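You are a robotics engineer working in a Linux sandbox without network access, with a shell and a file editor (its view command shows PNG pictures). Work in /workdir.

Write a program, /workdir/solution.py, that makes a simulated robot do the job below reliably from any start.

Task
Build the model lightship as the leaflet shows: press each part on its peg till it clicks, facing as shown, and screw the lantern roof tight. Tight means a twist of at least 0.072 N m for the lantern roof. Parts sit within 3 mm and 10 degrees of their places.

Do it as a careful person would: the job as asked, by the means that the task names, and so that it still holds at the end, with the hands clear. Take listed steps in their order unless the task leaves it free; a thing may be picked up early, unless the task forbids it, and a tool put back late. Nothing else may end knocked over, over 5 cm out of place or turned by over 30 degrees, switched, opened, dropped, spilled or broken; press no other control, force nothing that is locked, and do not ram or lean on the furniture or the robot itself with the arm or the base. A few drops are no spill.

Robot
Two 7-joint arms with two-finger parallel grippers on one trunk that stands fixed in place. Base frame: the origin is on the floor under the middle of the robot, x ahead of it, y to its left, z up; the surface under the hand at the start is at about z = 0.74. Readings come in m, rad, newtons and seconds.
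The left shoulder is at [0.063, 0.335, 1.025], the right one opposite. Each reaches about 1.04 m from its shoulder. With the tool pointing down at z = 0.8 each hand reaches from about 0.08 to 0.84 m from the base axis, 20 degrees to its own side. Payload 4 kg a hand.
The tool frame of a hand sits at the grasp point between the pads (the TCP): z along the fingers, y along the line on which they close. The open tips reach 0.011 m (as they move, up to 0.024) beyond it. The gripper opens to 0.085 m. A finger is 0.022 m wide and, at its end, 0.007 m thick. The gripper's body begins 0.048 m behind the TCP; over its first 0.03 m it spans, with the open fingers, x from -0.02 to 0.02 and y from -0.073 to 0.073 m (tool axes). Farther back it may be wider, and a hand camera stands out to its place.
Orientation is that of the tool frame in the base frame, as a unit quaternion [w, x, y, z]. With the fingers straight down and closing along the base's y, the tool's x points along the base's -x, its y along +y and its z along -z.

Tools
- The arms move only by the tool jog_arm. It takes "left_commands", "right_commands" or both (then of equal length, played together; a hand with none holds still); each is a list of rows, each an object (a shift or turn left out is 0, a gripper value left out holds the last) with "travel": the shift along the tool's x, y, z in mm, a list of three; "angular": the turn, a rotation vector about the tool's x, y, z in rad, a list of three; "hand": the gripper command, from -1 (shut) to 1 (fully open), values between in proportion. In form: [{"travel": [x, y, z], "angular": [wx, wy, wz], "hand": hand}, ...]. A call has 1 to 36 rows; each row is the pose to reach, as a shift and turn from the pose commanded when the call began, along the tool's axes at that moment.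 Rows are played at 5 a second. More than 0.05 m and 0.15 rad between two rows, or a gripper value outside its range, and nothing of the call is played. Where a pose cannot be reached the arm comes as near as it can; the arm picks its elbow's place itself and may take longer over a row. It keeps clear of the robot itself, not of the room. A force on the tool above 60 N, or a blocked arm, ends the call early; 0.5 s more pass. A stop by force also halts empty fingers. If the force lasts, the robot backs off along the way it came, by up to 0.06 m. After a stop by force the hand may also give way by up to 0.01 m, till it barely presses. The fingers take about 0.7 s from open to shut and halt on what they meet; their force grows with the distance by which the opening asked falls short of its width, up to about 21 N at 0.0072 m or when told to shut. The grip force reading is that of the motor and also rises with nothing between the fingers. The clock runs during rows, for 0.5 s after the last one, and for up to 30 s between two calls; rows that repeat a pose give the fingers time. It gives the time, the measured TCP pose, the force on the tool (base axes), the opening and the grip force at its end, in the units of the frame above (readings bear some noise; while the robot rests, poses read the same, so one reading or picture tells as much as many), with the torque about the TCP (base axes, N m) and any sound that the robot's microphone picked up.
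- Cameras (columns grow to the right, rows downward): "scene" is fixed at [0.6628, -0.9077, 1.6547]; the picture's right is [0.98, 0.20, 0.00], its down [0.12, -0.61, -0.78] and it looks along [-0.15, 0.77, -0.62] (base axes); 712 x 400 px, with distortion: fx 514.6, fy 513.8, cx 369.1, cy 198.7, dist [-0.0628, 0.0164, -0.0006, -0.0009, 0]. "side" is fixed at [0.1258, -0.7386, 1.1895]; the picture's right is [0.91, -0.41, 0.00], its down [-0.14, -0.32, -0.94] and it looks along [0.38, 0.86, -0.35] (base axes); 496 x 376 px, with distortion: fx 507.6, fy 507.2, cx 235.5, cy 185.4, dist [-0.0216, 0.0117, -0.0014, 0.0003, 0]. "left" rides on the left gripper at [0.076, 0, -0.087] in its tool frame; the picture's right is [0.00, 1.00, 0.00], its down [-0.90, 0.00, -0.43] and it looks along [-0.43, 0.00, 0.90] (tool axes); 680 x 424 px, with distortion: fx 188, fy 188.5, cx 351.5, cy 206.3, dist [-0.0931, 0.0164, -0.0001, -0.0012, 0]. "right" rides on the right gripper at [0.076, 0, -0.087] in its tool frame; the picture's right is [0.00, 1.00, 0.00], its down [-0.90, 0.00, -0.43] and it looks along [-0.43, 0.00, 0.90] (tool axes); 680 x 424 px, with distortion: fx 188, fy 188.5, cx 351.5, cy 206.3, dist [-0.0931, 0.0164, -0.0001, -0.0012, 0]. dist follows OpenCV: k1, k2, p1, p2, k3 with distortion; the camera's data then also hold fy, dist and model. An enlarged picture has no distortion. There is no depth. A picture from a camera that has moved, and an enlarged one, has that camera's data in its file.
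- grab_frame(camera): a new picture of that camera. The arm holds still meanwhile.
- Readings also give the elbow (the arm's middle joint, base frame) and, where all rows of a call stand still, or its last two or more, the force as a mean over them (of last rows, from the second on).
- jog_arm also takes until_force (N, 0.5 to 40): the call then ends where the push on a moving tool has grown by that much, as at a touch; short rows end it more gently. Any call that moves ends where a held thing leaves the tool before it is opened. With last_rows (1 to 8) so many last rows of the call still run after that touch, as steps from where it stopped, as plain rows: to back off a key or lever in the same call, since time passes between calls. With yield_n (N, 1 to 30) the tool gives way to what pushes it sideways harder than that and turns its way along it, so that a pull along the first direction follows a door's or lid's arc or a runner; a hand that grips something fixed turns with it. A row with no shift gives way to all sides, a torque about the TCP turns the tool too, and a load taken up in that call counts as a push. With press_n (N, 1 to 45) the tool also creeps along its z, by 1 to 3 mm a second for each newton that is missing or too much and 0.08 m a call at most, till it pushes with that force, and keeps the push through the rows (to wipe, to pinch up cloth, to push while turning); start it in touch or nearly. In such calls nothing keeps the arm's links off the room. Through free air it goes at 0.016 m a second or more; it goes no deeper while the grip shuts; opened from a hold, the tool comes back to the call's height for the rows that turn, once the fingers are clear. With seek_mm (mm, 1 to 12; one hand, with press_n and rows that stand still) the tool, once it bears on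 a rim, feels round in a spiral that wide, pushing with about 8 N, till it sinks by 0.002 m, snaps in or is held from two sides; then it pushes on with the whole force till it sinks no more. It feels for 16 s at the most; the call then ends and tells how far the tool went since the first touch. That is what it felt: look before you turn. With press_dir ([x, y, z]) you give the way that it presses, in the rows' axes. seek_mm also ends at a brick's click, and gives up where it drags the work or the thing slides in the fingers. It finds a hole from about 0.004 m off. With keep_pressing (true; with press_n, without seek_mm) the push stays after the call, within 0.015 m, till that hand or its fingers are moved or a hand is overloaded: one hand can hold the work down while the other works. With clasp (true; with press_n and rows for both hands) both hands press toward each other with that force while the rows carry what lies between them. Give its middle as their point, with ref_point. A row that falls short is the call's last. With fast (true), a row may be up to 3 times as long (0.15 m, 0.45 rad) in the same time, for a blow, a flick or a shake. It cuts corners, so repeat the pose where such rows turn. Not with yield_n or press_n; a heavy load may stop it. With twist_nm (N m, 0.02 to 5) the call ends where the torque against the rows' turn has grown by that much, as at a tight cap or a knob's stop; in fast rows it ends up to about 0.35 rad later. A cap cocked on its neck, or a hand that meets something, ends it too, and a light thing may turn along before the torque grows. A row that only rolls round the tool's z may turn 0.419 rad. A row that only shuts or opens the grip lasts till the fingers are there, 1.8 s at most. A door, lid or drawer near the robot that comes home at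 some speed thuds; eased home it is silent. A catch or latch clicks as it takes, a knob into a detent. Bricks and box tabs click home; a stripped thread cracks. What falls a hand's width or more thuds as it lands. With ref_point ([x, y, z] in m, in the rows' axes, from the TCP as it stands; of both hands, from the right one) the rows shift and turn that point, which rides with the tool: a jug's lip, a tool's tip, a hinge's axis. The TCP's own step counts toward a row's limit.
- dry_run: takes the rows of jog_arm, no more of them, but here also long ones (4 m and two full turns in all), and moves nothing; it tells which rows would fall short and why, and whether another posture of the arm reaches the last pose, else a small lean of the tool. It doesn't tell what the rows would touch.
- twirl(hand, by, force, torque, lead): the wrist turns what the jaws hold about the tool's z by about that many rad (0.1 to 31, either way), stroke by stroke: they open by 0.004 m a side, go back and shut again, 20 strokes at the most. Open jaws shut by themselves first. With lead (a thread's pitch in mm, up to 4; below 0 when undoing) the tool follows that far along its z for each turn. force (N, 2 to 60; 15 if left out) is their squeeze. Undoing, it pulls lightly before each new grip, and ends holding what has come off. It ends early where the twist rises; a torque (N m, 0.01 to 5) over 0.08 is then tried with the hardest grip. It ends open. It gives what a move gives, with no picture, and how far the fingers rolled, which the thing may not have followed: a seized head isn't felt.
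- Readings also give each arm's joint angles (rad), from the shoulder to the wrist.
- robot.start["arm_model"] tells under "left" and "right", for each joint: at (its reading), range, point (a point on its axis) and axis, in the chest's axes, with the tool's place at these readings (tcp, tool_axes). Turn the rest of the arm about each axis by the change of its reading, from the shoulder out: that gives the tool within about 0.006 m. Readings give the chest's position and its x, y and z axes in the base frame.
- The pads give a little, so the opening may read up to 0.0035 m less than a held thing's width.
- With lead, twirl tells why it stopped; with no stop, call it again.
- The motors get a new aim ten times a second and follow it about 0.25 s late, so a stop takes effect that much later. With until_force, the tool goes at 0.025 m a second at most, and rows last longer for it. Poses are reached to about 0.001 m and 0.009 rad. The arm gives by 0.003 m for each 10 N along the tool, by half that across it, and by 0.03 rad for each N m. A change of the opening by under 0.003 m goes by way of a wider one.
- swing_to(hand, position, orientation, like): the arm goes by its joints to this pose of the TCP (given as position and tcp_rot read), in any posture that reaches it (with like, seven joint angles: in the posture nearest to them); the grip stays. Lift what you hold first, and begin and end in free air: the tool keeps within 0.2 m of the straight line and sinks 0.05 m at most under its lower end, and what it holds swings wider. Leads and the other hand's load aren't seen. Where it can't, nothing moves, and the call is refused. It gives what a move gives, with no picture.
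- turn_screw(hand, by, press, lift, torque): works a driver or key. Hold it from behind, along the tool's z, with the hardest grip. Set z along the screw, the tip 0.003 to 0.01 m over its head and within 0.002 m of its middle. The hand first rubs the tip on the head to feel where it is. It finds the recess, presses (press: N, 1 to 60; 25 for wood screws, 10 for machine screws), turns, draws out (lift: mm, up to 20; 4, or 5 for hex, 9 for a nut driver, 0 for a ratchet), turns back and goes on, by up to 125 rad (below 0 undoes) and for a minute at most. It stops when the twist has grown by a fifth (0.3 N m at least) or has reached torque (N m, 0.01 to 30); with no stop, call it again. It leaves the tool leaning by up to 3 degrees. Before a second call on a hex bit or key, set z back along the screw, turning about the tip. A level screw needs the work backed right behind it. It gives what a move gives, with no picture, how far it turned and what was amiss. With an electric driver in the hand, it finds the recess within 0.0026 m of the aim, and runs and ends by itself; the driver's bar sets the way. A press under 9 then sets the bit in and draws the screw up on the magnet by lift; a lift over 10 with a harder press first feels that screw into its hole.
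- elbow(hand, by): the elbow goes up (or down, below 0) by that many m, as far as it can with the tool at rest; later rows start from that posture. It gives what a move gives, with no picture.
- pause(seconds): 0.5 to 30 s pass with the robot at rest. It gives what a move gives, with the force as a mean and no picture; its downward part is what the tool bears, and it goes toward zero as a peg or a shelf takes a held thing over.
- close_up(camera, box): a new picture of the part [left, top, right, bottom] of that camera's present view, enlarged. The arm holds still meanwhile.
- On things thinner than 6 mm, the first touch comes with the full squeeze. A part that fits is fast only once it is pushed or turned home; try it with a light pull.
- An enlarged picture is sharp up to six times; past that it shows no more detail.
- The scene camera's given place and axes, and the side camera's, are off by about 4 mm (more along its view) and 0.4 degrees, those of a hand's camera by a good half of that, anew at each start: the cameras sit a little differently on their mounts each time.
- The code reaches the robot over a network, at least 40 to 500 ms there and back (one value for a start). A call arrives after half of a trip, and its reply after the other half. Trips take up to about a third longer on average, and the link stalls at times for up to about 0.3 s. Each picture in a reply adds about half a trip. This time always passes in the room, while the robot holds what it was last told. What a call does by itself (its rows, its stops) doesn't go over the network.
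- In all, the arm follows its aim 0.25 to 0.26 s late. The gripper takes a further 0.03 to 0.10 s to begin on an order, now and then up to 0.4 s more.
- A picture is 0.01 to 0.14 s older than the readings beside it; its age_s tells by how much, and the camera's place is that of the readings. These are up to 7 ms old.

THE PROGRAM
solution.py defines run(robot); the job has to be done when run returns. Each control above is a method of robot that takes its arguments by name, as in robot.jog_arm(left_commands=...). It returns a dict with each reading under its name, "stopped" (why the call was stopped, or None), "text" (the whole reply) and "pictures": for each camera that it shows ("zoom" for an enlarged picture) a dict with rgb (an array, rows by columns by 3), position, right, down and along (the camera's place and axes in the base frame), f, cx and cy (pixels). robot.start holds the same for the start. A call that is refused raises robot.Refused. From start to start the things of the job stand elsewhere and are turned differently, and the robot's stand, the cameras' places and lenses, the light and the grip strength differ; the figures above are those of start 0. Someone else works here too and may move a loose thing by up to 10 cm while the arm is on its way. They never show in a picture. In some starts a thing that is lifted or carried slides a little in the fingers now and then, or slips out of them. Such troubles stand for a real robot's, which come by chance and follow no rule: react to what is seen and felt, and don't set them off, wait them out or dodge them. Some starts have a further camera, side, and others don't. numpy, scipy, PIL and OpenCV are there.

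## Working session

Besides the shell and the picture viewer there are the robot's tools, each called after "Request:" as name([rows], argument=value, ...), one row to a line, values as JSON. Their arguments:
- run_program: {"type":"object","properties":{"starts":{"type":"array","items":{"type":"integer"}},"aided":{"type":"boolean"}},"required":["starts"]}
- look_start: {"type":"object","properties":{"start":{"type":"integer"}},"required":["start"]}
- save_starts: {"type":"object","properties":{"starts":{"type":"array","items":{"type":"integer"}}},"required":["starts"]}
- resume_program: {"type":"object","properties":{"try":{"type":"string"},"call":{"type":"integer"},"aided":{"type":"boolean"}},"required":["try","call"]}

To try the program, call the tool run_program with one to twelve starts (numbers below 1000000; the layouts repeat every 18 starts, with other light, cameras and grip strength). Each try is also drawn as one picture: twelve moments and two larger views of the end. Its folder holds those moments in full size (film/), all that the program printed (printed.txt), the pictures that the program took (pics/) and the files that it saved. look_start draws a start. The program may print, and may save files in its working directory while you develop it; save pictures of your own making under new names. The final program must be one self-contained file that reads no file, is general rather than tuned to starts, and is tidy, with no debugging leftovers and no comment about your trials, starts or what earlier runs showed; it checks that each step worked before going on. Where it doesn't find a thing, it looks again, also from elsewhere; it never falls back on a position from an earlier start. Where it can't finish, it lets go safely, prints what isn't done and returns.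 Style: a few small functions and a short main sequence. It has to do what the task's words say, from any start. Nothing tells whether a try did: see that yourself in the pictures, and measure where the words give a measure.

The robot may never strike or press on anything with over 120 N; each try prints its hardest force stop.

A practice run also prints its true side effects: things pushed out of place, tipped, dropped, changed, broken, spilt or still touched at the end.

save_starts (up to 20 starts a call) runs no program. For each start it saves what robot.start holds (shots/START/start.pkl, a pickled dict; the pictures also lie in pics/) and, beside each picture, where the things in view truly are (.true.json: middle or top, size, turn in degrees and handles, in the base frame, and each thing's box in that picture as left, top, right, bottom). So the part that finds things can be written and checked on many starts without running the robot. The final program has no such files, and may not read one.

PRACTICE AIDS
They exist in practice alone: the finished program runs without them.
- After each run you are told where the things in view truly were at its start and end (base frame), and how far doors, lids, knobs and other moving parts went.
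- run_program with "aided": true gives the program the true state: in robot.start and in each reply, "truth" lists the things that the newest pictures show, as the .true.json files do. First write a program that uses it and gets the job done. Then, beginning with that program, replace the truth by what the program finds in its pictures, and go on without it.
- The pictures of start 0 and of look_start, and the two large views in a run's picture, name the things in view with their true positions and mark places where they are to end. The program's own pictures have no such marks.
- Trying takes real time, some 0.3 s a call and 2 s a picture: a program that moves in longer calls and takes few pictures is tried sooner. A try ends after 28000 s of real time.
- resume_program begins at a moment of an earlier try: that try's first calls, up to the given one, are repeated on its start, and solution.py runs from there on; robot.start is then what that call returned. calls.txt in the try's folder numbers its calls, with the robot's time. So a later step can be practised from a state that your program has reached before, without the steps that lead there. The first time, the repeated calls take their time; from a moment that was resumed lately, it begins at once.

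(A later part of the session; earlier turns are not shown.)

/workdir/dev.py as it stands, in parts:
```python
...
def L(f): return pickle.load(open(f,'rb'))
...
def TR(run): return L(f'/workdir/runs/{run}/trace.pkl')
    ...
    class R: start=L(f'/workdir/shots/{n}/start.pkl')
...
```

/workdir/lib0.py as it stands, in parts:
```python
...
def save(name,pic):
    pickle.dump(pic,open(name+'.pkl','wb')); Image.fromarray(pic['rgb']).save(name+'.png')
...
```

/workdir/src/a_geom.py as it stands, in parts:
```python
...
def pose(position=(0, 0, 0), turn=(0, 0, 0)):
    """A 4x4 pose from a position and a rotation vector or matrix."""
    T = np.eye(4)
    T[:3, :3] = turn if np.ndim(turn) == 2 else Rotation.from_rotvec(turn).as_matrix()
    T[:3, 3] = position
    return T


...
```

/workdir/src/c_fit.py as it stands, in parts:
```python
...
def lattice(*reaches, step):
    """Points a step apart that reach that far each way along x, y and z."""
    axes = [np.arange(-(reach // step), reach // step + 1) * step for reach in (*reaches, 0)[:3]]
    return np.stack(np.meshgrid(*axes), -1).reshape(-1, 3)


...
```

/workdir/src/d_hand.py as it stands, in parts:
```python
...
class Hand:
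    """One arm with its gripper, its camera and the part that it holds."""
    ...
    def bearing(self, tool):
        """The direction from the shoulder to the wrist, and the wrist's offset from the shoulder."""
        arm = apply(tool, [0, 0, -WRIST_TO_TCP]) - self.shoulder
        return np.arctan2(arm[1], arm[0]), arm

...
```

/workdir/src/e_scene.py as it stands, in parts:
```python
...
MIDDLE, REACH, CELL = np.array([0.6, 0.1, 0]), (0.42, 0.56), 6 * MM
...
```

```bash
cd /workdir; export OMP_NUM_THREADS=1 OPENBLAS_NUM_THREADS=1; cat > tmp/a.py <<'E'
exec(open('dev.py').read())
d=TR('016_start23')
for i,(n,a,r) in enumerate(d['calls'][:230]):
    if n=='close_up' or 'left_elbow' not in r: continue
    if 150<i<192 or 222<i<230 or 90<i<97: print(i+1,n,len(a.get('left_commands',[])),np.array(r['left_position']),np.array(r['left_elbow']),np.array(r['left_joint angles']).round(2))
print(d['calls'][181][2]['text'][:1500])
print([ (j['range']) if isinstance(j,dict) else j for j in [d['start']['arm_model']['left']['range']]])
E
python tmp/a.py | cut -c1-600
```

```text
92 jog_arm 4 [0.455 0.172 0.787] [0.284 0.209 1.358] [ 0.52  0.65  0.21  1.92 -0.24  0.59  0.22]
93 jog_arm 19 [0.602 0.09  0.893] [0.299 0.107 1.293] [ 0.77  0.87  0.75  1.18 -0.57  1.28 -1.64]
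94 jog_arm 11 [0.603 0.092 0.846] [0.312 0.106 1.274] [ 0.75  0.92  0.72  1.24 -0.6   1.18 -1.6 ]
95 elbow 0 [0.603 0.092 0.846] [0.332 0.165 1.3  ] [ 0.57  0.85  0.32  1.23 -0.27  1.09 -1.81]
96 pause 0 [0.603 0.092 0.846] [0.332 0.165 1.3  ] [ 0.57  0.85  0.32  1.23 -0.27  1.09 -1.81]
152 jog_arm 1 [ 0.585 -0.037  0.826] [0.336 0.113 1.256] [ 0.68  0.98  0.18  0.99 -0.16  1.18 -0.56]
153 jog_arm 5 [ 0.586 -0.037  0.878] [0.329 0.124 1.274] [ 0.68  0.94  0.18  0.92 -0.16  1.3  -0.57]
154 pause 0 [ 0.586 -0.037  0.878] [0.327 0.12  1.274] [ 0.68  0.94  0.18  0.92 -0.16  1.3  -0.57]
156 jog_arm 14 [0.628 0.326 0.888] [0.346 0.259 1.321] [ 0.26  0.78  0.5   1.28 -0.38  1.17 -1.21]
157 jog_arm 3 [0.631 0.327 0.816] [0.374 0.253 1.294] [ 0.26  0.87  0.49  1.36 -0.44  1.01 -1.16]
158 pause 0 [0.631 0.327 0.816] [0.374 0.253 1.294] [ 0.26  0.87  0.49  1.36 -0.44  1.01 -1.16]
160 jog_arm 13 [0.631 0.323 0.768] [0.394 0.25  1.268] [ 0.25  0.94  0.45  1.38 -0.47  0.92 -1.13]
161 jog_arm 1 [0.63  0.325 0.768] [0.393 0.253 1.271] [ 0.24  0.94  0.45  1.39 -0.47  0.92 -1.13]
162 jog_arm 1 [0.63  0.325 0.769] [0.393 0.253 1.271] [ 0.24  0.94  0.45  1.39 -0.47  0.92 -1.13]
163 pause 0 [0.63  0.325 0.769] [0.393 0.253 1.271] [ 0.24  0.94  0.45  1.39 -0.47  0.92 -1.13]
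165 jog_arm 4 [0.631 0.325 0.789] [0.386 0.252 1.281] [ 0.25  0.91  0.46  1.38 -0.45  0.96 -1.14]
166 jog_arm 21 [0.621 0.214 0.894] [0.343 0.285 1.334] [ 0.17  0.75 -0.07  1.24  0.06  1.15  0.6 ]
167 jog_arm 6 [0.617 0.183 0.895] [0.348 0.294 1.329] [ 0.15  0.77 -0.22  1.22  0.17  1.17  1.16]
168 jog_arm 9 [0.617 0.181 0.856] [0.363 0.287 1.315] [ 0.15  0.82 -0.21  1.27  0.18  1.08  1.15]
169 pause 0 [0.617 0.181 0.857] [0.36  0.29  1.312] [ 0.15  0.82 -0.21  1.26  0.18  1.08  1.15]
171 jog_arm 7 [0.62  0.168 0.824] [0.378 0.277 1.299] [ 0.18  0.87 -0.2   1.27  0.19  1.02  1.12]
172 jog_arm 1 [0.62  0.166 0.826] [0.376 0.276 1.298] [ 0.18  0.87 -0.2   1.27  0.19  1.02  1.12]
173 jog_arm 1 [0.619 0.167 0.826] [0.373 0.278 1.299] [ 0.18  0.86 -0.2   1.27  0.19  1.02  1.12]
174 jog_arm 1 [0.618 0.166 0.826] [0.373 0.278 1.299] [ 0.18  0.86 -0.2   1.28  0.19  1.02  1.12]
175 jog_arm 11 [0.619 0.166 0.82 ] [0.377 0.279 1.297] [ 0.18  0.87 -0.21  1.28  0.19  1.01  1.13]
176 jog_arm 10 [0.619 0.166 0.819] [0.379 0.276 1.297] [ 0.18  0.87 -0.21  1.28  0.19  1.01  1.12]
177 jog_arm 1 [0.619 0.167 0.819] [0.376 0.279 1.295] [ 0.18  0.88 -0.21  1.28  0.19  1.01  1.12]
178 jog_arm 5 [0.62  0.167 0.868] [0.363 0.282 1.315] [ 0.17  0.82 -0.22  1.23  0.18  1.12  1.13]
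179 pause 0 [0.62  0.167 0.868] [0.363 0.282 1.315] [ 0.17  0.82 -0.22  1.23  0.18  1.12  1.13]
181 jog_arm 9 [0.584 0.402 0.892] [0.31  0.431 1.348] [-0.37  0.7  -0.41  1.42  0.3   1.08  2.08]
182 jog_arm 3 [0.59  0.395 0.82 ] [0.342 0.435 1.318] [-0.34  0.8  -0.37  1.48  0.34  0.92  2.03]
183 pause 0 [0.59  0.395 0.82 ] [0.342 0.435 1.318] [-0.34  0.8  -0.37  1.48  0.34  0.92  2.03]
185 jog_arm 14 [0.593 0.393 0.784] [0.356 0.423 1.308] [-0.29  0.84 -0.3   1.52  0.31  0.8   2.05]
186 jog_arm 1 [0.593 0.393 0.784] [0.356 0.423 1.308] [-0.29  0.84 -0.3   1.52  0.31  0.8   2.05]
187 jog_arm 5 [0.594 0.393 0.836] [0.337 0.424 1.327] [-0.31  0.77 -0.33  1.48  0.29  0.92  2.07]
188 jog_arm 20 [0.36  0.341 1.076] [0.051 0.334 1.446] [-0.1  -0.02 -0.06  1.78  0.    1.38  0.04]
189 jog_arm 2 [0.361 0.34  1.08 ] [0.05  0.333 1.444] [-0.1  -0.02 -0.06  1.77 -0.01  1.39  0.04]
190 jog_arm 4 [0.248 0.335 1.065] [-0.06   0.319  1.43 ] [-0.11 -0.29 -0.05  2.03 -0.02  1.4   0.07]
192 jog_arm 5 [0.394 0.335 1.058] [0.088 0.338 1.446] [-0.08  0.07 -0.07  1.75  0.01  1.32  0.01]
224 jog_arm 19 [0.585 0.398 0.893] [0.315 0.375 1.36 ] [-0.16  0.66 -0.05  1.43  0.03  1.05  2.27]
225 jog_arm 3 [0.589 0.403 0.817] [0.348 0.382 1.327] [-0.15  0.77 -0.03  1.5   0.02  0.87  2.29]
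226 pause 0 [0.589 0.402 0.817] [0.348 0.382 1.327] [-0.15  0.76 -0.03  1.5   0.02  0.87  2.29]
228 jog_arm 13 [0.586 0.397 0.768] [0.369 0.379 1.307] [-0.15  0.84 -0.03  1.55  0.03  0.75  2.27]
229 jog_arm 1 [0.587 0.397 0.769] [0.369 0.379 1.307] [-0.15  0.84 -0.03  1.54  0.03  0.76  2.27]
230 jog_arm 1 [0.587 0.399 0.768] [0.371 0.383 1.304] [-0.15  0.84 -0.03  1.54  0.03  0.75  2.27]
t: 311.9
left_position: [0.5903, 0.3954, 0.82]
left_tcp_rot: [0.002, -0.465, 0.885, 0.001]
left_wrist_force: [-0.7, 0.1, 0.5]
left_moment: [0.02, -0.01, 0.04]
left_opening: 0.0299
left_finger_force: 0.1
left_joint angles: [-0.339, 0.805, -0.374, 1.484, 0.342, 0.916, 2.033]
left_elbow: [0.3415, 0.4351, 1.318]
right_position: [0.36, -0.3803, 1.0793]
right_tcp_rot: [0.0, 1.0, -0.002, 0.001]
right_wrist_force: [0.0, -0.1, 0.0]
right_moment: [0.01, 0.0, -0.02]
right_opening: 0.0273
right_finger_force: 0.1
right_joint angles: [0.188, -0.023, 0.347, 1.773, 0.009, 1.389, 0.155]
right_elbow: [0.0538, -0.3364, 1.4466]
left joints allow a turn about the tool's z of: [1.571, -6.109]
the left upper arm leant on something, up to 31 N
chest position: [-0.0004, -0.0009, 1.0248]
chest axes: [[1.0, 0.0, 0.0004], [0.0, 1.0, 0.0009], [-0.0004, -0.0009, 1.0]]
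[[[-3.05433, 3.05433], [-2.19911, 2.19911], [-3.05433, 3.05433], [0.03491, 2.53073], [-3.05433, 3.05433], [-2.04204, 2.04204], [-3.05433, 3.05433]]]
```

View /workdir/runs/016_start23/film.png

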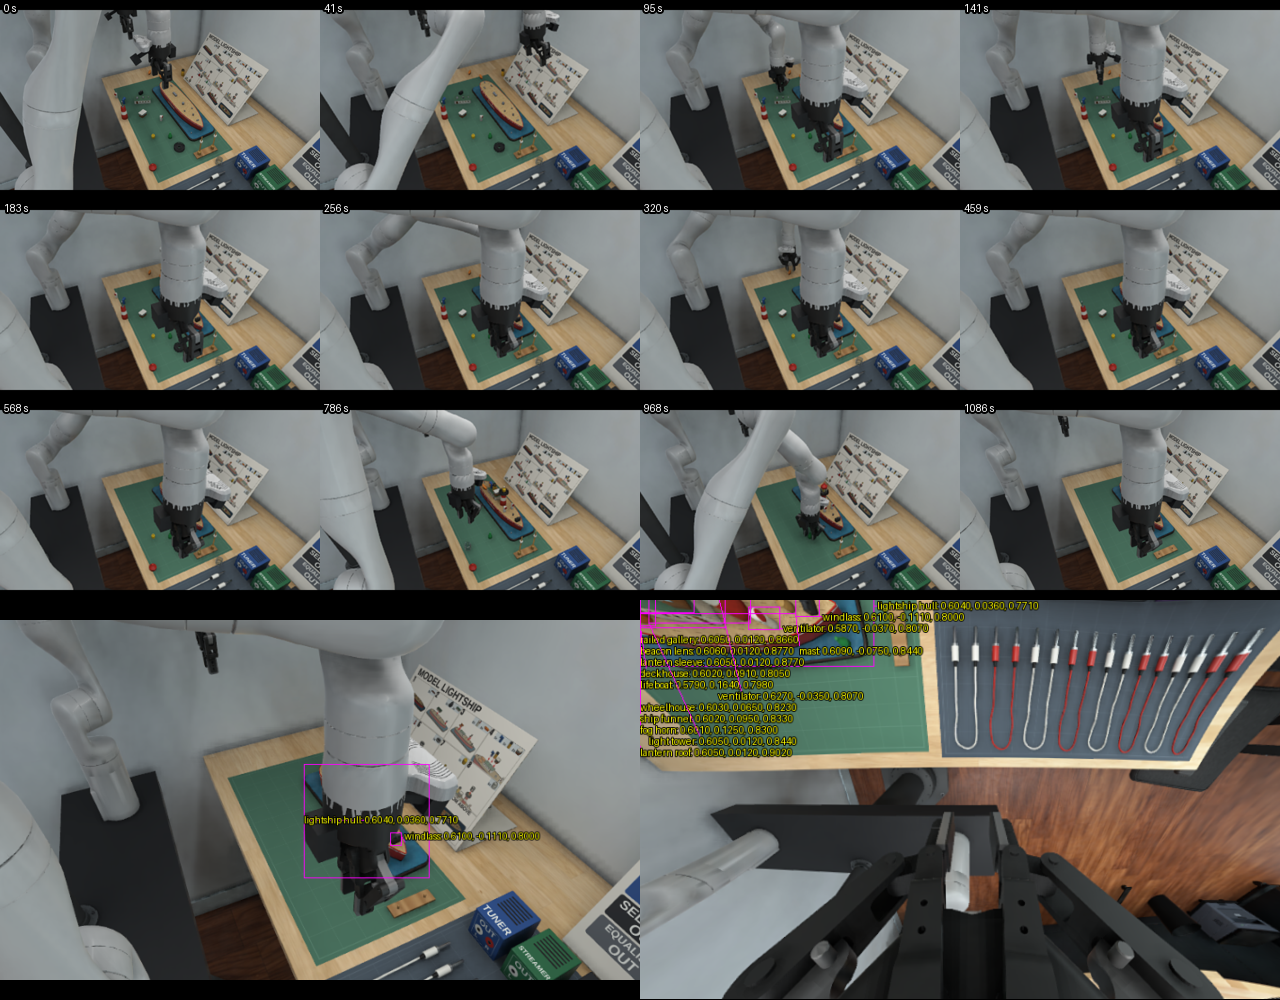

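```bash
cd /workdir; export OMP_NUM_THREADS=1 OPENBLAS_NUM_THREADS=1; cat > tmp/a.py <<'E'
exec(open('dev.py').read())
shifts = lattice(*REACH, step=CELL)
cells = (MIDDLE + shifts).reshape(len(np.unique(shifts[:, 1])), -1, 3)
for n in range(18):
    d=L(f'tmp/found{n}.pkl'); b=d['blocked']
    side=cells[b.mean(1)<.6,0,1].max(); near=cells[0,b.mean(0)<.6,0].min()
    ys=sorted(T[1,3] for _,T in d['parts'])
    print(n,'side %.3f near %.3f'%(side,near),'ship',d['ship'][:2,3],'ys',np.round(ys[-3:],3), 'min',round(ys[0],3))
for run in sorted(glob.glob('runs/01[3-6]_*')):
    try: d=TR(run[5:])
    except Exception as e: print(run,e); continue
    E=np.array([r['left_elbow'] for n,a,r in d['calls'] if 'left_elbow' in r]); R=np.array([r['right_elbow'] for n,a,r in d['calls'] if 'right_elbow' in r])
    print(run,'left elbow max y',E[:,1].max(),'min',E[:,1].min(),'right',R[:,1].min(),R[:,1].max(), 'minx',E[:,0].min(), [k for n,a,r in d['calls'] for k in r if 'leant' in k])
E
python tmp/a.py | cut -c1-250
```

```text
0 side 0.526 near 0.258 ship [0.554 0.11 ] ys [0.379 0.436 0.464] min -0.234
1 side 0.478 near 0.186 ship [0.506 0.009] ys [0.315 0.393 0.401] min -0.24
2 side 0.478 near 0.186 ship [0.49 0.03] ys [0.318 0.336 0.411] min -0.293
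3 side 0.478 near 0.408 ship [0.685 0.033] ys [0.355 0.36  0.411] min -0.304
4 side 0.526 near 0.258 ship [0.522 0.056] ys [0.327 0.391 0.394] min -0.2
5 side 0.478 near 0.306 ship [0.605 0.036] ys [0.291 0.325 0.4  ] min -0.306
6 side 0.478 near 0.408 ship [0.681 0.028] ys [0.333 0.394 0.408] min -0.258
7 side 0.478 near 0.306 ship [0.579 0.039] ys [0.387 0.393 0.428] min -0.304
8 side 0.478 near 0.258 ship [0.543 0.003] ys [0.254 0.315 0.359] min -0.282
9 side 0.478 near 0.306 ship [0.583 0.006] ys [0.331 0.337 0.418] min -0.307
10 side 0.526 near 0.186 ship [0.471 0.099] ys [0.382 0.41  0.449] min -0.19
11 side 0.478 near 0.186 ship [0.499 0.021] ys [0.351 0.351 0.36 ] min -0.321
12 side 0.526 near 0.186 ship [0.487 0.072] ys [0.414 0.415 0.447] min -0.191
13 side 0.526 near 0.306 ship [0.587 0.098] ys [0.381 0.446 0.475] min -0.196
14 side 0.574 near 0.186 ship [0.507 0.128] ys [0.415 0.418 0.445] min -0.196
15 side 0.526 near 0.258 ship [0.557 0.115] ys [0.419 0.419 0.419] min -0.189
16 side 0.478 near 0.306 ship [0.595 0.005] ys [0.287 0.306 0.392] min -0.287
17 side 0.526 near 0.258 ship [0.54 0.08] ys [0.351 0.365 0.416] min -0.244
runs/013_start0 left elbow max y 0.3653 min 0.0493 right -0.3562 -0.0208 minx -0.0335 []
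runs/013_start8 left elbow max y 0.3596 min 0.1997 right -0.3442 -0.2919 minx -0.0297 []
runs/014_start0 [Errno 2] No such file or directory: '/workdir/runs/014_start0/trace.pkl'
runs/014_start8 [Errno 2] No such file or directory: '/workdir/runs/014_start8/trace.pkl'
runs/015_start18 left elbow max y 0.3963 min 0.0464 right -0.3533 -0.1307 minx -0.0253 []
runs/015_start26 left elbow max y 0.4087 min 0.0548 right -0.3387 -0.3148 minx -0.0237 []
runs/016_start19 left elbow max y 0.3573 min 0.021 right -0.3507 -0.0761 minx -0.0258 []
runs/016_start20 left elbow max y 0.4251 min 0.048 right -0.3461 -0.2156 minx -0.0233 []
runs/016_start21 left elbow max y 0.3935 min 0.0379 right -0.4017 -0.0857 minx -0.0572 []
runs/016_start22 left elbow max y 0.3595 min 0.1192 right -0.3384 -0.202 minx -0.0324 []
runs/016_start23 left elbow max y 0.4351 min 0.0632 right -0.4143 -0.0847 minx -0.0599 ['the left upper arm leant on something, up to 31 N', 'the left upper arm leant on something, up to 25 N', 'the left upper arm leant on something, up to 61 N']
runs/016_start24 left elbow max y 0.4108 min 0.1868 right -0.382 -0.1734 minx -0.0688 []
```

```bash
cd /workdir; export OMP_NUM_THREADS=1 OPENBLAS_NUM_THREADS=1; cat > tmp/a.py <<'E'
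exec(open('dev.py').read())
def sw(h,r):
    s=h.side; w,x,y,z=r[s+'_tcp_rot']; T=pose(r[s+'_position'],Rotation.from_quat([x,y,z,w]).as_matrix())
    arm=h.bearing(T)[1]; u=arm/np.linalg.norm(arm); lat=np.cross([0,0,1],u); lat/=np.linalg.norm(lat); up=np.cross(u,lat)
    e=np.array(r[s+'_elbow'])-h.shoulder
    return e@lat,e@up,T
rows=[]
for run in sorted(glob.glob('runs/01[56]_*')):
    d=TR(run[5:])
    class R: start=d['start']
    H={s:Hand(R,s) for s in('left','right')}; prev=None
    for i,(n,a,r) in enumerate(d['calls']):
        if 'left_elbow' not in r: continue
        if n in('elbow','swing_to'):
            h=H[a['hand']]; p=prev or d['start']
            if n=='elbow' or run.endswith('23'): print(run[5:],i+1,n,a['hand'],np.round(sw(h,p)[:2],3),np.round(sw(h,r)[:2],3),'dt',round(r['t']-p['t'],1),'moved',np.round((sw(h,r)[2]-sw(h,p)[2])[:3,3]*1e3,1),np.round(r[h.side+'_joint angles'],2) if n=='swing_to' else '')
        if n=='jog_arm' and prev:
            s='left' if 'left_commands' in a else 'right'; h=H[s]; A,B=sw(h,prev),sw(h,r)
            rows.append((np.arctan2(B[0],B[1])-np.arctan2(A[0],A[1]),r[s+'_joint angles'][6]-prev[s+'_joint angles'][6],h.bearing(B[2])[0]-h.bearing(A[2])[0],np.arctan2(A[0],A[1])*len(a[s+'_commands']),(np.linalg.norm(h.bearing(A[2])[1])+np.linalg.norm(h.bearing(B[2])[1]))/2,h.sign))
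        prev=r
rows=np.array(rows); np.save('tmp/drift.npy',rows)
for sg in(1,-1):
    R_=rows[rows[:,5]==sg]; X=np.c_[R_[:,1],R_[:,2],R_[:,3],R_[:,1]*(R_[:,4]-.55),R_[:,2]*(R_[:,4]-.55)]
    c=np.linalg.lstsq(X,R_[:,0],rcond=None)[0]; e=R_[:,0]-X@c; big=np.abs(R_[:,1])>.5; print(sg,c,e[big].std(),np.abs(e).max(),R_[big,0].std())
E
python tmp/a.py | cut -c1-200
```

```text
015_start18 114 elbow left [-0.11   0.297] [-0.048  0.312] dt 1.9 moved [-0.1 -0.3 -0.5] 
016_start19 77 elbow left [-0.156  0.194] [-0.057  0.239] dt 1.9 moved [-0.3  0.3  0.5] 
016_start20 76 elbow left [-0.124  0.229] [-0.059  0.25 ] dt 1.7 moved [ 0.2 -0.2  0.5] 
016_start20 92 elbow left [0.116 0.23 ] [0.017 0.258] dt 1.8 moved [-0.2 -0.1  0. ] 
016_start20 230 elbow left [-0.113  0.244] [-0.069  0.256] dt 1.3 moved [-0.1  0.2  0.1] 
016_start22 43 elbow left [-0.136  0.23 ] [-0.02   0.263] dt 2.0 moved [0.2 0.3 0.2] 
016_start22 141 elbow left [0.121 0.251] [0.041 0.279] dt 1.8 moved [ 0.5  0.2 -0.4] 
016_start23 1 swing_to right [-0.038  0.224] [-0.003  0.276] dt 7.4 moved [ -95.7 -314.7   50.5] [ 0.02 -0.02  0.19  1.77  0.    1.39  0.16]
016_start23 2 swing_to left [-0.05   0.251] [0.004 0.276] dt 9.2 moved [-108.3  -16.9   45.1] [ 0.22 -0.03  0.25  1.78  0.01  1.39  0.02]
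016_start23 95 elbow left [-0.107  0.175] [-0.044  0.201] dt 1.7 moved [ 0.2  0.1 -0.1] 
1 [ 0.158 -0.101 -0.007  0.503 -0.13 ] 0.11945920553658824 0.5189109334115585 0.24966770994730506
-1 [-0.082 -0.011 -0.01  -1.125 -0.987] 0.13626717503138527 0.569605774441045 0.17848199076645446
```

```bash
cd /workdir; export OMP_NUM_THREADS=1 OPENBLAS_NUM_THREADS=1; cat > tmp/a.py <<'E'
exec(open('dev.py').read())
for run,a0 in(('016_start20',241),('016_start22',229)):
    d=TR(run); print(run)
    for i,(n,a,r) in enumerate(d['calls']):
        if i+1<a0 or n=='close_up': continue
        tr={t['name'][-9:]:(np.array(t['centre'])*1e3).round(1).tolist()+[t['tilt']] for t in r.get('truth',[]) if t['name'].endswith(('deckhouse','hull'))}
        print(i+1,len(a.get('left_commands',[])),a.get('until_force'),r['t'],(np.array(r['left_position'])*1e3).round(1),r['left_wrist_force'],r['left_moment'],r['left_opening'],r.get('heard'),(r['stopped'] or '')[:60],tr)
    print(d['calls'][a0+2][2]['text'][-700:])
E
python tmp/a.py | cut -c1-260; grep -l "pop" runs/*/printed.txt; grep -h "pop" runs/*/printed.txt | cut -c1-200
```

```text
016_start20
242 5 None 425.9 [489.1  54.6 851.4] [0.7, -0.7, -0.3] [-0.01, 0.02, 0.0] 0.034 None  {'ship hull': [490.0, 30.0, 771.0, 0], 'deckhouse': [490.0, 85.0, 805.0, 0]}
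243 11 7 428.7 [490.2  54.8 844.4] [3.3, -0.8, -1.1] [-0.06, -0.06, -0.01] 0.034 None  {'ship hull': [490.0, 30.0, 771.0, 0], 'deckhouse': [490.0, 85.0, 805.0, 0]}
244 11 10 431.0 [490.5  54.3 842.5] [1.2, -0.4, 0.5] [-0.08, -0.1, -0.11] 0.0337 snap, pop stopped in row 9 (left hand): the force on the tool changed  {'ship hull': [490.0, 30.0, 771.0, 0], 'deckhouse': [490.0, 85.0, 805.0, 0]}
245 2 None 432.0 [490.4  54.2 845.9] [1.1, -0.4, -1.2] [0.0, -0.03, -0.03] 0.0337 None  {'ship hull': [490.0, 30.0, 771.0, 0], 'deckhouse': [490.0, 85.0, 808.0, 0]}
246 13 14 435.4 [490.5  54.2 842.7] [1.4, -0.3, 0.9] [-0.01, -0.07, -0.06] 0.0337 None stopped in row 13 (left hand): the force on the tool changed {'ship hull': [490.0, 30.0, 771.0, 0], 'deckhouse': [490.0, 85.0, 805.0, 0]}
247 10 18 438.0 [490.6  54.1 842.5] [-3.3, 2.1, 15.0] [0.01, 0.04, -0.05] 0.0337 None  {'ship hull': [490.0, 30.0, 771.0, 0], 'deckhouse': [490.0, 85.0, 805.0, 0]}
248 10 22 440.6 [490.8  54.1 842.5] [-5.9, 4.3, 29.8] [0.06, 0.24, 0.03] 0.0337 None  {'ship hull': [490.0, 30.0, 771.0, 0], 'deckhouse': [490.0, 85.0, 805.0, 0]}
249 11 None 443.7 [343.7 117.5 880.2] [-0.3, 0.4, -0.4] [-0.05, 0.01, 0.0] 0.0337 None  {'ship hull': [490.0, 30.0, 771.0, 0], 'deckhouse': [322.0, 138.0, 843.0, 0]}
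250 2 None 444.7 [344.1 116.9 910.1] [-0.6, 0.4, -1.6] [-0.02, -0.03, -0.01] 0.0337 None  {'ship hull': [490.0, 30.0, 771.0, 0], 'deckhouse': [322.0, 138.0, 873.0, 0]}
251 4 None 446.5 [343.8 116.5 896.6] [-0.6, -0.3, -0.9] [-0.03, -0.03, -0.03] 0.0337 None  {'ship hull': [490.0, 30.0, 771.0, 0], 'deckhouse': [322.0, 138.0, 859.0, 0]}
252 21 5 451.3 [343.4 115.4 794.4] [-0.5, -0.2, -0.6] [-0.02, -0.04, 0.0] 0.0337 None  {'ship hull': [490.0, 30.0, 771.0, 0], 'deckhouse': [321.0, 137.0, 757.0, 0]}
253 3 5 452.4 [343.2 116.2 792.4] [-0.6, 0.3, 0.8] [0.04, -0.05, -0.01] 0.0337 None stopped in row 3 (left hand): the force on the tool changed  {'ship hull': [490.0, 30.0, 771.0, 0], 'deckhouse': [321.0, 137.0, 755.0, 0]}
254 2 None 453.4 [343.6 115.4 822.3] [0.5, -0.1, -1.2] [-0.01, -0.01, 0.01] 0.0337 None  {'ship hull': [490.0, 30.0, 771.0, 0], 'deckhouse': [322.0, 137.0, 785.0, 0]}
.307, 0.744]
left_elbow: [0.296, 0.1033, 1.2926]
right_position: [0.3599, -0.3801, 1.0806]
right_tcp_rot: [0.0, 1.0, 0.002, 0.002]
right_wrist_force: [-0.2, -0.5, -0.3]
right_moment: [-0.03, -0.06, 0.0]
right_opening: 0.0852
right_finger_force: 0.0
right_joint angles: [0.037, -0.021, 0.202, 1.77, 0.005, 1.389, 0.168]
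right_elbow: [0.0512, -0.337, 1.4445]
left joints allow a turn about the tool's z of: [2.618, -4.712]
chest position: [0.0001, 0.0, 1.0249]
chest axes: [[1.0, 0.0, 0.0], [0.0, 1.0, 0.0], [0.0, 0.0, 1.0]]
heard: snap, pop
stopped in row 9 (left hand): the force on the tool changed by as much as was asked; the commanded pose now lies on the row's line, as far along as the tool got
016_start22
229 6 None 379.6 [521.  116.1 863.6] [0.6, -0.9, -0.5] [0.0, 0.0, 0.03] 0.0186 None  {'ship hull': [522.0, 55.0, 771.0, 0], 'deckhouse': [522.0, 110.0, 805.0, 0]}
230 1 None 380.4 [521.5 115.1 862.4] [-0.6, -0.7, -0.5] [-0.02, -0.05, -0.06] 0.0186 None  {'ship hull': [522.0, 55.0, 771.0, 0], 'deckhouse': [522.0, 110.0, 805.0, 0]}
231 10 7 383.0 [521.5 115.3 856.4] [0.3, -3.2, 0.3] [-0.08, 0.09, 0.01] 0.0186 None  {'ship hull': [522.0, 55.0, 771.0, 0], 'deckhouse': [522.0, 110.0, 805.0, 0]}
232 12 10 385.3 [521.7 115.6 853.9] [0.0, -3.3, -0.8] [-0.04, 0.11, -0.02] 0.0186 snap, pop stopped in row 9 (left hand): the force on the tool changed  {'ship hull': [522.0, 56.0, 771.0, 0], 'deckhouse': [522.0, 111.0, 805.0, 0]}
233 2 None 386.2 [521.5 115.6 856.9] [1.1, -2.8, -1.8] [-0.17, -0.04, 0.0] 0.0186 None  {'ship hull': [522.0, 56.0, 771.0, 0], 'deckhouse': [521.0, 111.0, 808.0, 0]}
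234 13 14 389.5 [521.9 115.2 853.9] [0.7, -1.4, 1.5] [-0.03, 0.01, 0.0] 0.0186 None stopped in row 13 (left hand): the force on the tool changed {'ship hull': [522.0, 56.0, 771.0, 0], 'deckhouse': [522.0, 111.0, 805.0, 0]}
235 10 18 392.1 [522.1 115.1 853.8] [-5.5, 2.8, 15.0] [0.09, 0.21, -0.03] 0.0186 None  {'ship hull': [522.0, 56.0, 771.0, 0], 'deckhouse': [522.0, 111.0, 805.0, 0]}
236 10 22 394.6 [522.1 115.1 851.4] [-5.9, 0.7, 23.0] [0.06, 0.24, 0.0] 0.0186 None  {'ship hull': [522.0, 56.0, 771.0, 0], 'deckhouse': [522.0, 111.0, 805.0, 0]}
237 14 None 398.4 [371.2 218.4 892.8] [-0.2, -0.3, -1.4] [0.05, -0.02, -0.01] 0.0186 None  {'ship hull': [522.0, 56.0, 771.0, 0], 'deckhouse': [375.0, 218.0, 846.0, 0]}
238 21 5 403.1 [370.8 219.2 801.6] [0.0, 0.2, 0.6] [0.05, -0.04, 0.03] 0.0186 None stopped in row 21 (left hand): the force on the tool changed {'ship hull': [522.0, 56.0, 771.0, 0], 'deckhouse': [375.0, 218.0, 755.0, 0]}
239 2 None 404.1 [371.2 220.8 831.9] [-0.3, 0.0, 0.2] [0.02, 0.01, 0.0] 0.0186 None  {'ship hull': [522.0, 56.0, 771.0, 0], 'deckhouse': [375.0, 220.0, 785.0, 0]}
240 5 None 405.9 [372.7 217.  906.8] [-0.7, -0.9, -0.4] [0.0, -0.02, 0.01] 0.0186 None  {'ship hull': [522.0, 56.0, 771.0, 0], 'deckhouse': [376.0, 216.0, 860.0, 0]}
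241 21 5 410.6 [367.9 220.6 806.9] [-0.4, -1.1, -0.9] [0.0, 0.02, 0.0] 0.0186 None  {'ship hull': [522.0, 56.0, 771.0, 0], 'deckhouse': [372.0, 220.0, 760.0, 0]}
242 3 5 411.8 [371.9 218.4 801.5] [0.2, -0.3, 0.4] [0.02, -0.01, 0.02] 0.0186 None stopped in row 3 (left hand): the force on the tool changed  {'ship hull': [522.0, 56.0, 771.0, 0], 'deckhouse': [376.0, 217.0, 755.0, 0]}
243 2 None 412.8 [370.4 217.1 831.6] [0.0, -0.6, -0.5] [0.01, 0.0, 0.01] 0.0186 None  {'ship hull': [522.0, 56.0, 771.0, 0], 'deckhouse': [374.0, 216.0, 785.0, 0]}
.105]
left_elbow: [0.3016, 0.2344, 1.3555]
right_position: [0.3614, -0.3825, 1.0827]
right_tcp_rot: [0.001, 1.0, -0.001, -0.002]
right_wrist_force: [0.4, -0.3, -0.8]
right_moment: [-0.02, 0.01, -0.01]
right_opening: 0.085
right_finger_force: 0.2
right_joint angles: [0.166, -0.016, 0.335, 1.758, 0.009, 1.403, 0.168]
right_elbow: [0.0571, -0.3381, 1.4488]
left joints allow a turn about the tool's z of: [2.793, -5.061]
chest position: [0.0, -0.0003, 1.0251]
chest axes: [[1.0, 0.0, 0.0], [0.0, 1.0, 0.0], [0.0, 0.0, 1.0]]
heard: snap, pop
stopped in row 9 (left hand): the force on the tool changed by as much as was asked; the commanded pose now lies on the row's line, as far along as the tool got
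runs/009_start0/printed.txt
runs/015_start18/printed.txt
runs/016_start20/printed.txt
runs/016_start22/printed.txt
  pull rel [0.1, -1.4, -3.5] F [-0.4, 0.3, 1.5] M [-0.01, 0.05, -0.01] open 14.9 t 245.7 stopped: stopped in row 5 (left hand): the force on the tool changed by as much as was asked; the commanded pos
  pull rel [1.9, -1.6, -2.7] F [0.3, -0.3, 2.2] M [-0.04, -0.03, 0.0] open 14.5 t 279.7 stopped: stopped in row 3 (left hand): the force on the tool changed by as much as was asked; the commanded pose
  seek rel [-0.7, 1.5, 0.0] F [-0.1, 0.0, 0.2] M [-0.04, -0.05, -0.04] open 18.3 t 310.1 stopped: stopped in row 3 (left hand): it sank and bears again, or is held from two sides; the commanded pose i
  seek rel [3.7, -0.5, 0.1] F [0.4, 0.0, 0.6] M [-0.03, -0.01, -0.02] open 33.6 t 392.6 stopped: stopped in row 3 (left hand): it sank and bears again, or is held from two sides; the commanded pose is
   ! 242 jog_arm  {'heard': 'snap, pop'}
   push 10 [-0.1 -0.3 0.1] F [0.4, -1.7, -0.6]  snap, pop
   ! 244 jog_arm  {'heard': 'snap, pop'}
   push 10 [0.5 0.2 -0.0] F [1.2, -0.4, 0.5]  snap, pop
   ! 232 jog_arm  {'heard': 'snap, pop'}
   push 10 [-0.2 0.1 0.1] F [0.0, -3.3, -0.8]  snap, pop
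```

View /workdir/runs/016_start22/film.png

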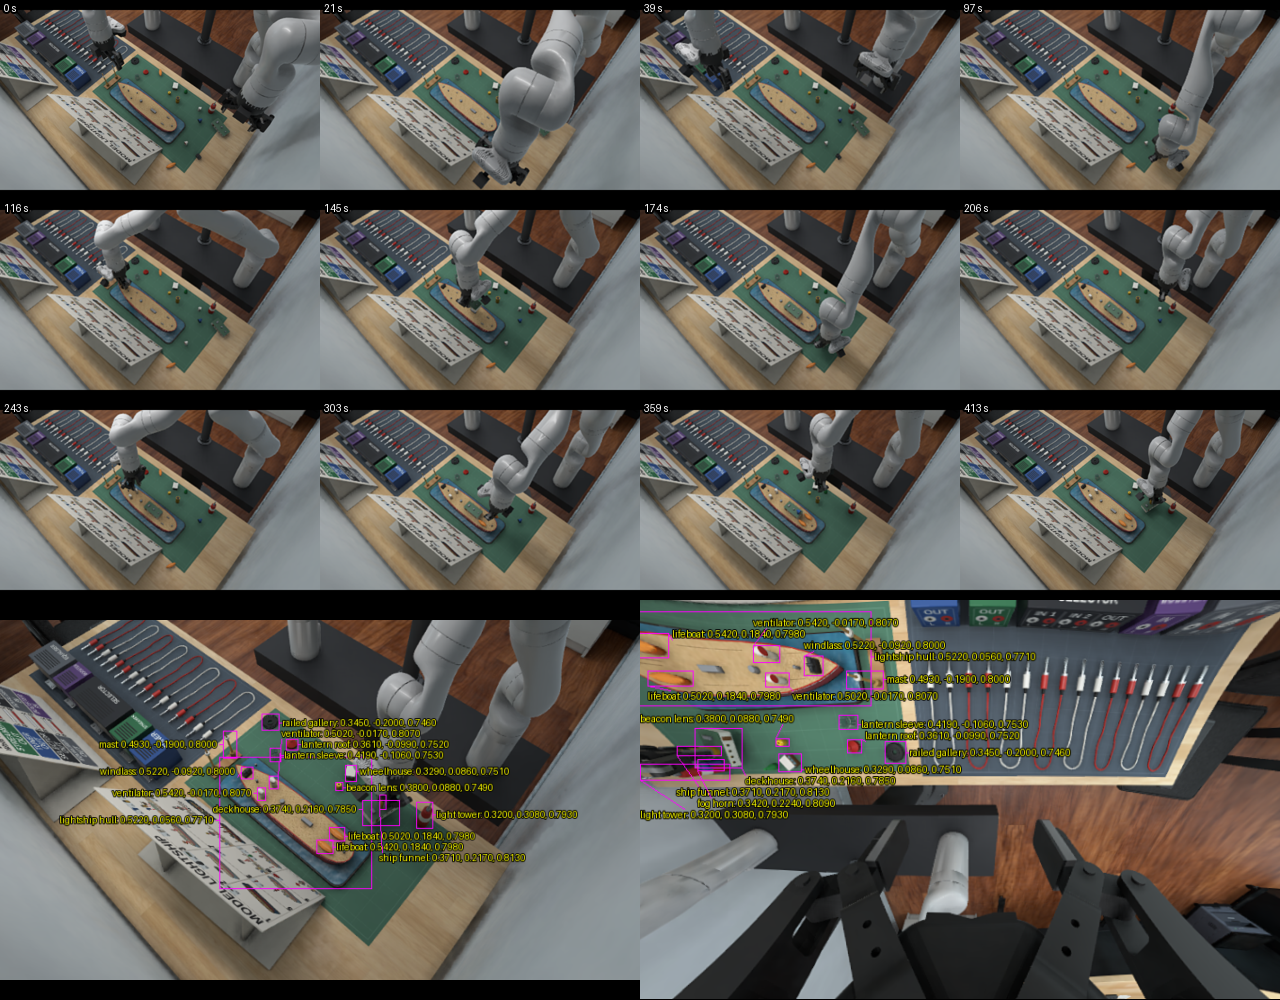

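```bash
cd /workdir; grep -E "pull|seek|press|^==|step|heard" runs/009_start0/printed.txt | sed -E 's/stopped: stopped in row [0-9]+ \((left|right) hand\): /ST /; s/the commanded pose[^|]*(heard|$)/ \1/' | cut -c1-210 | head -70; grep -n -B3 -A3 "pop" runs/015_start18/printed.txt | cut -c1-150
```

```text
== 0 windlass left cost 0.9 tilt 0 w 16.0 30.0 head -92 2 plan s 0.1 t 45.2
  seek rel [-2.1, -3.4, 0.1] F [0.1, 0.3, 1.5] M [-0.06, 0.04, 0.07] open 15.8 t 103.3 ST it sank and bears again, or is held from two sides; the commanded pose is now the measured one | {'the left tool went si
heard: snap
  press rel [-2.1, -3.5, 0.1] F [-7.1, 7.2, 25.3] M [0.06, 0.22, 0.02] open 15.8 t 105.0 stopped: None | {}
  pull rel [-2.1, -3.5, 0.0] F [-7.0, 5.2, 20.9] M [0.02, 0.17, 0.05] open 15.8 t 106.7 stopped: None | {}
== 1 deckhouse left cost 0.6 tilt 0 w 40.0 54.0 head -28 -88 plan s 0.1 t 109.7
  seek rel [-0.2, -2.3, -0.0] F [-0.3, 0.7, -0.7] M [0.05, 0.07, 0.01] open 40.1 t 136.3 ST it sank and bears again, or is held from two sides; the commanded pose is now the measured one | {'the left tool went 
  press rel [-0.2, -2.7, -2.6] F [-6.7, 2.0, 22.3] M [0.06, 0.24, -0.04] open 40.1 t 138.1 stopped: None | {}
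  pull rel [-0.2, -2.7, -2.7] F [-3.3, 1.8, 15.4] M [0.0, 0.19, -0.04] open 40.1 t 139.7 stopped: None | {}
== 2 ventilator left cost 0.4 tilt 0 w 13.6 27.6 head -88 2 plan s 0.2 t 142.7
  seek rel [-0.8, -0.5, 0.1] F [-0.6, -0.2, 0.5] M [0.0, -0.05, -0.04] open 13.2 t 168.0 ST it sank and bears again, or is held from two sides; the commanded pose is now the measured one | {'the left tool went 
  press rel [0.1, -0.5, -1.8] F [-9.8, 3.8, 24.2] M [0.13, 0.12, -0.06] open 13.2 t 169.8 stopped: None | {}
  pull rel [0.1, -0.6, -1.8] F [-5.6, 3.4, 18.3] M [0.08, 0.08, 0.02] open 13.2 t 171.4 stopped: None | {}
== 3 ventilator right cost 1.0 tilt 0 w 13.6 27.6 head 57 2 plan s 0.0 t 71.7
  seek rel [0.8, -0.7, 0.2] F [0.1, 0.2, 1.2] M [-0.01, -0.03, -0.05] open 13.3 t 205.4 ST it sank and bears again, or is held from two sides; the commanded pose is now the measured one | {'the right tool went 
  press rel [1.5, -0.7, -0.7] F [-7.4, -6.5, 23.8] M [-0.16, 0.12, -0.05] open 13.6 t 207.2 stopped: None | {}
  pull rel [1.5, -0.7, -0.8] F [-5.6, -5.0, 19.1] M [-0.13, 0.04, -0.01] open 13.5 t 208.8 stopped: None | {}
== 4 lifeboat left cost 0.7 tilt 0 w 15.6 29.6 head -108 -88 plan s 0.2 t 178.1
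  seek rel [-0.3, -1.2, -0.4] F [0.8, -0.2, -0.3] M [0.02, 0.03, 0.01] open 14.9 t 242.2 ST it sank and bears again, or is held from two sides; the commanded pose is now the measured one | {'the left tool went 
  press rel [0.2, -1.5, -3.5] F [-8.1, 1.3, 24.3] M [0.01, 0.18, 0.0] open 15.2 t 243.9 stopped: None | {}
  pull rel [0.1, -1.4, -3.5] F [-0.4, 0.3, 1.5] M [-0.01, 0.05, -0.01] open 14.9 t 245.7 ST the force on the tool changed by as much as was asked; the commanded pose now lies on the row's line, as far along as 
== 5 lifeboat left cost 1.7 tilt 0 w 15.6 29.6 head 50 -88 plan s 0.1 t 248.2
  seek rel [0.1, -1.7, -0.1] F [-0.7, -0.5, -0.3] M [0.05, -0.03, 0.0] open 14.5 t 276.6 ST it sank and bears again, or is held from two sides; the commanded pose is now the measured one | {'the left tool went 
  press rel [1.6, -1.7, -3.2] F [-5.0, 1.5, 27.0] M [0.06, 0.16, 0.01] open 14.5 t 278.4 stopped: None | {}
  pull rel [1.9, -1.6, -2.7] F [0.3, -0.3, 2.2] M [-0.04, -0.03, 0.0] open 14.5 t 279.7 ST the force on the tool changed by as much as was asked; the commanded pose now lies on the row's line, as far along as t
== 6 fog horn left cost 4.9 tilt 8 w 18.5 32.5 head -87 2 plan s 0.4 t 282.6
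  seek rel [-0.7, 1.5, 0.0] F [-0.1, 0.0, 0.2] M [-0.04, -0.05, -0.04] open 18.3 t 310.1 ST it sank and bears again, or is held from two sides; the commanded pose is now the measured one | {'the left tool went 
  press rel [0.2, 1.2, -0.7] F [-8.0, 2.5, 24.3] M [-0.04, 0.13, -0.08] open 18.3 t 311.8 stopped: None | {}
  pull rel [0.2, 1.1, -0.7] F [-5.6, 1.4, 19.6] M [-0.04, 0.07, -0.09] open 18.3 t 313.5 stopped: None | {}
== 7 funnel left cost 0.5 tilt 0 w 19.0 33.0 head 11 -88 plan s 0.1 t 316.9
  touch rel [0.5, 0.3, 0.3] F [1.6, -0.1, 0.9] M [0.01, -0.11, 0.01] open 18.9 t 340.7 ST the force on the tool changed by as much as was asked; the commanded pose now lies on the row's line, as far along as th
  seek rel [4.1, 2.0, -0.1] F [-3.6, -2.6, 7.8] M [0.03, -0.06, 0.06] open 18.9 t 357.8 stopped: None | {'the left tool went since the first touch': [0.0041, 0.0022, -0.0002]}
  press rel [4.5, 2.2, -3.6] F [-6.6, 0.2, 20.3] M [-0.01, 0.2, 0.03] open 18.9 t 359.6 stopped: None | {}
  pull rel [4.5, 2.2, -3.6] F [-6.2, 0.0, 16.5] M [-0.1, 0.1, -0.05] open 18.9 t 361.2 stopped: None | {}
== 8 wheelhouse left cost 0.4 tilt 0 w 34.0 48.0 head -42 -88 plan s 0.1 t 364.2
  touch rel [-0.5, 0.1, 5.9] F [0.3, 0.4, 0.2] M [-0.03, 0.02, 0.01] open 33.6 t 387.0 ST the force on the tool changed by as much as was asked; the commanded pose now lies on the row's line, as far along as th
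  seek rel [3.7, -0.5, 0.1] F [0.4, 0.0, 0.6] M [-0.03, -0.01, -0.02] open 33.6 t 392.6 ST it sank and bears again, or is held from two sides; the commanded pose is now the measured one | {'the left tool went s
  press rel [4.6, -1.0, -1.7] F [-8.7, 3.5, 24.3] M [0.03, 0.13, 0.0] open 33.6 t 394.4 stopped: None | {}
  pull rel [4.7, -1.1, -1.7] F [-6.8, 1.9, 18.7] M [-0.03, 0.07, 0.1] open 33.6 t 396.1 stopped: None | {}
== 9 light tower left cost 0.1 tilt 0 w 24.5 38.5 head -12 -28 plan s 0.2 t 399.4
  seek rel [1.9, 2.0, 0.0] F [-1.4, -0.5, 0.7] M [-0.03, -0.01, -0.01] open 24.7 t 428.2 ST it sank and bears again, or is held from two sides; the commanded pose is now the measured one | {'the left tool went 
  press rel [2.0, 1.8, 0.0] F [-7.5, 3.8, 24.4] M [0.08, 0.18, -0.03] open 24.7 t 430.0 stopped: None | {}
  pull rel [2.0, 1.8, 0.0] F [-6.0, 1.8, 17.7] M [0.02, 0.11, -0.01] open 24.7 t 431.7 stopped: None | {}
== 10 railed gallery right cost 1.7 tilt 0 w 46.0 60.0 head -59 47 plan s 0.6 t 216.2
  seek rel [2.6, 3.2, 0.8] F [-5.8, -2.6, 8.1] M [-0.08, 0.1, -0.02] open 46.0 t 485.4 stopped: None | {'the right tool went since the first touch': [0.001, 0.0021, -0.0003]}
  press rel [2.9, 3.8, 0.3] F [-10.8, -6.5, 23.9] M [0.0, 0.36, 0.05] open 46.0 t 487.2 stopped: None | {}
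  pull rel [3.9, 5.1, -5.5] F [-0.5, -0.8, 0.2] M [0.01, 0.01, -0.02] open 45.3 t 488.0 ST the force on the tool changed by as much as was asked; the commanded pose now lies on the row's line, as far along as t
== 11 beacon lens right cost 4.7 tilt 0 w 15.6 29.6 head 81 47 plan s 2.1 t 490.6
  seek rel [-1.4, -3.6, 24.7] F [-0.4, 0.2, 1.1] M [0.0, 0.01, 0.02] open 14.7 t 520.3 ST it sank and bears again, or is held from two sides; the commanded pose is now the measured one | {'the right tool went s
  press rel [-0.7, -2.7, 15.2] F [-4.5, -4.1, 17.2] M [-0.01, 0.06, 0.01] open 14.7 t 522.1 stopped: None | {}
  pull rel [-0.7, -2.8, 15.2] F [-3.0, -3.7, 13.9] M [-0.01, 0.05, -0.01] open 14.7 t 523.7 stopped: None | {}
== 12 lantern sleeve left cost 1.4 tilt 0 w 25.0 39.0 head -36 -28 plan s 0.5 t 439.3
  seek rel [-2.8, -5.4, 13.1] F [-0.6, -1.5, 6.3] M [-0.15, 0.03, 0.01] open 25.1 t 572.1 stopped: None | {'the left tool went since the first touch': [-0.0012, -0.0014, -0.0046]}
  press rel [-1.2, -7.1, 3.5] F [2.2, -1.0, 16.5] M [-0.19, 0.27, -0.02] open 25.6 t 573.9 stopped: None | {}
  pull rel [-1.5, -6.8, 3.5] F [2.1, -3.7, 13.0] M [-0.26, -0.03, -0.01] open 25.6 t 575.5 stopped: None | {}
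== 13 lantern roof left cost 0.7 tilt 0 w 29.6 43.6 head -38 -28 plan s 0.1 t 578.9
  press rel [-3.7, 1.4, 12.0] F [0.9, -0.6, 3.3] M [-0.04, -0.05, -0.03] open 30.2 t 602.6 stopped: None | {}
== 14 buoy right cost 0.3 tilt 0 w 18.0 32.0 head 30 32 plan s 0.4 t 531.6
  seek rel [-1.2, 1.9, 0.2] F [0.5, -1.0, 0.1] M [-0.01, -0.04, 0.01] open 17.6 t 658.5 ST it sank and bears again, or is held from two sides; the commanded pose is now the measured one | {'the right tool went 
  press rel [0.2, 2.6, -4.4] F [-5.8, -3.5, 25.1] M [-0.14, 0.24, -0.01] open 17.6 t 660.5 stopped: None | {}
  pull rel [0.2, 2.7, -4.4] F [-3.4, -3.3, 20.3] M [-0.06, 0.22, -0.01] open 17.6 t 662.1 stopped: None | {}
== 15 mast left cost 1.4 tilt 0 w 12.0 26.0 head -45 -13 plan s 0.5 t 632.3
  above rel [1.0, -6.4, 19.1] F [0.2, 0.4, 0.2] M [0.03, 0.01, -0.01] open 11.8 t 697.1 stopped: None | {'the left upper arm leant on something, up to 58 N': '', 'hardest press of base, trunk or arm so far': '7
  touch rel [2.8, -5.2, 13.9] F [0.1, 0.2, -0.4] M [-0.01, -0.01, 0.03] open 11.8 t 699.0 ST the arm was blocked (upper arm on something outside); the commanded pose is now the measured one | {'the left upper a
  seek rel [4.3, -4.3, 7.4] F [0.3, -0.9, 8.0] M [-0.03, 0.05, -0.02] open 11.8 t 716.3 stopped: None | {'the left tool went since the first touch': [0.0008, 0.0018, -0.004], 'the left upper arm leant on someth
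  press rel [6.4, -4.8, -4.7] F [2.2, -1.8, 13.2] M [0.1, 0.13, 0.01] open 11.2 t 718.1 stopped: None | {'hardest press of base, trunk or arm so far': '70 N', 'stops so far': 5}
  pull rel [6.3, -5.0, -5.0] F [-0.8, -0.3, 0.7] M [0.06, 0.06, 0.03] open 11.2 t 719.0 ST the force on the tool changed by as much as was asked; the commanded pose now lies on the row's line, as far along as t
== 16 mast right cost 0.1 tilt 0 w 12.0 26.0 head 15 32 plan s 0.1 t 669.8
  above rel [-0.7, 0.2, 13.7] F [-0.5, -0.2, -0.1] M [0.01, 0.03, -0.01] open 11.5 t 744.1 stopped: None | {'hardest press of base, trunk or arm so far': '70 N', 'stops so far': 6}
  touch rel [0.9, 0.2, 12.0] F [-0.4, 0.3, -0.2] M [0.04, -0.03, 0.02] open 11.5 t 745.3 ST the force on the tool changed by as much as was asked; the commanded pose now lies on the row's line, as far along as 
83-   ship d [-0.1 0.9] like 0.67 peg [0.2 0.1 -0.0] sup 0.27
84-   above (0, 0) [0.2 0.7 9.2] F [0.6, 0.5, 0.0]  
85-   push 7 [0.6 -0.2 2.0] F [2.5, -2.6, -0.8] free 
86:   ! 242 jog_arm  {'heard': 'snap, pop'}
87:   push 10 [-0.1 -0.3 0.1] F [0.4, -1.7, -0.6]  snap, pop
88-   after like 0.53 dz [0.0] 0.53 vs true [-0.1 0.2 0.1]
89-== 8 wheelhouse call 246 t 432.2 left final cost 0.7 tilt 0.0 w [34.0 48.0] head -41.7 -87.6 at [393.7 -74.7]
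90-   pre 0.79 d [0.1 -0.4] 0.0 vs true [-0.2 -0.1 -0.0] 0.4
```

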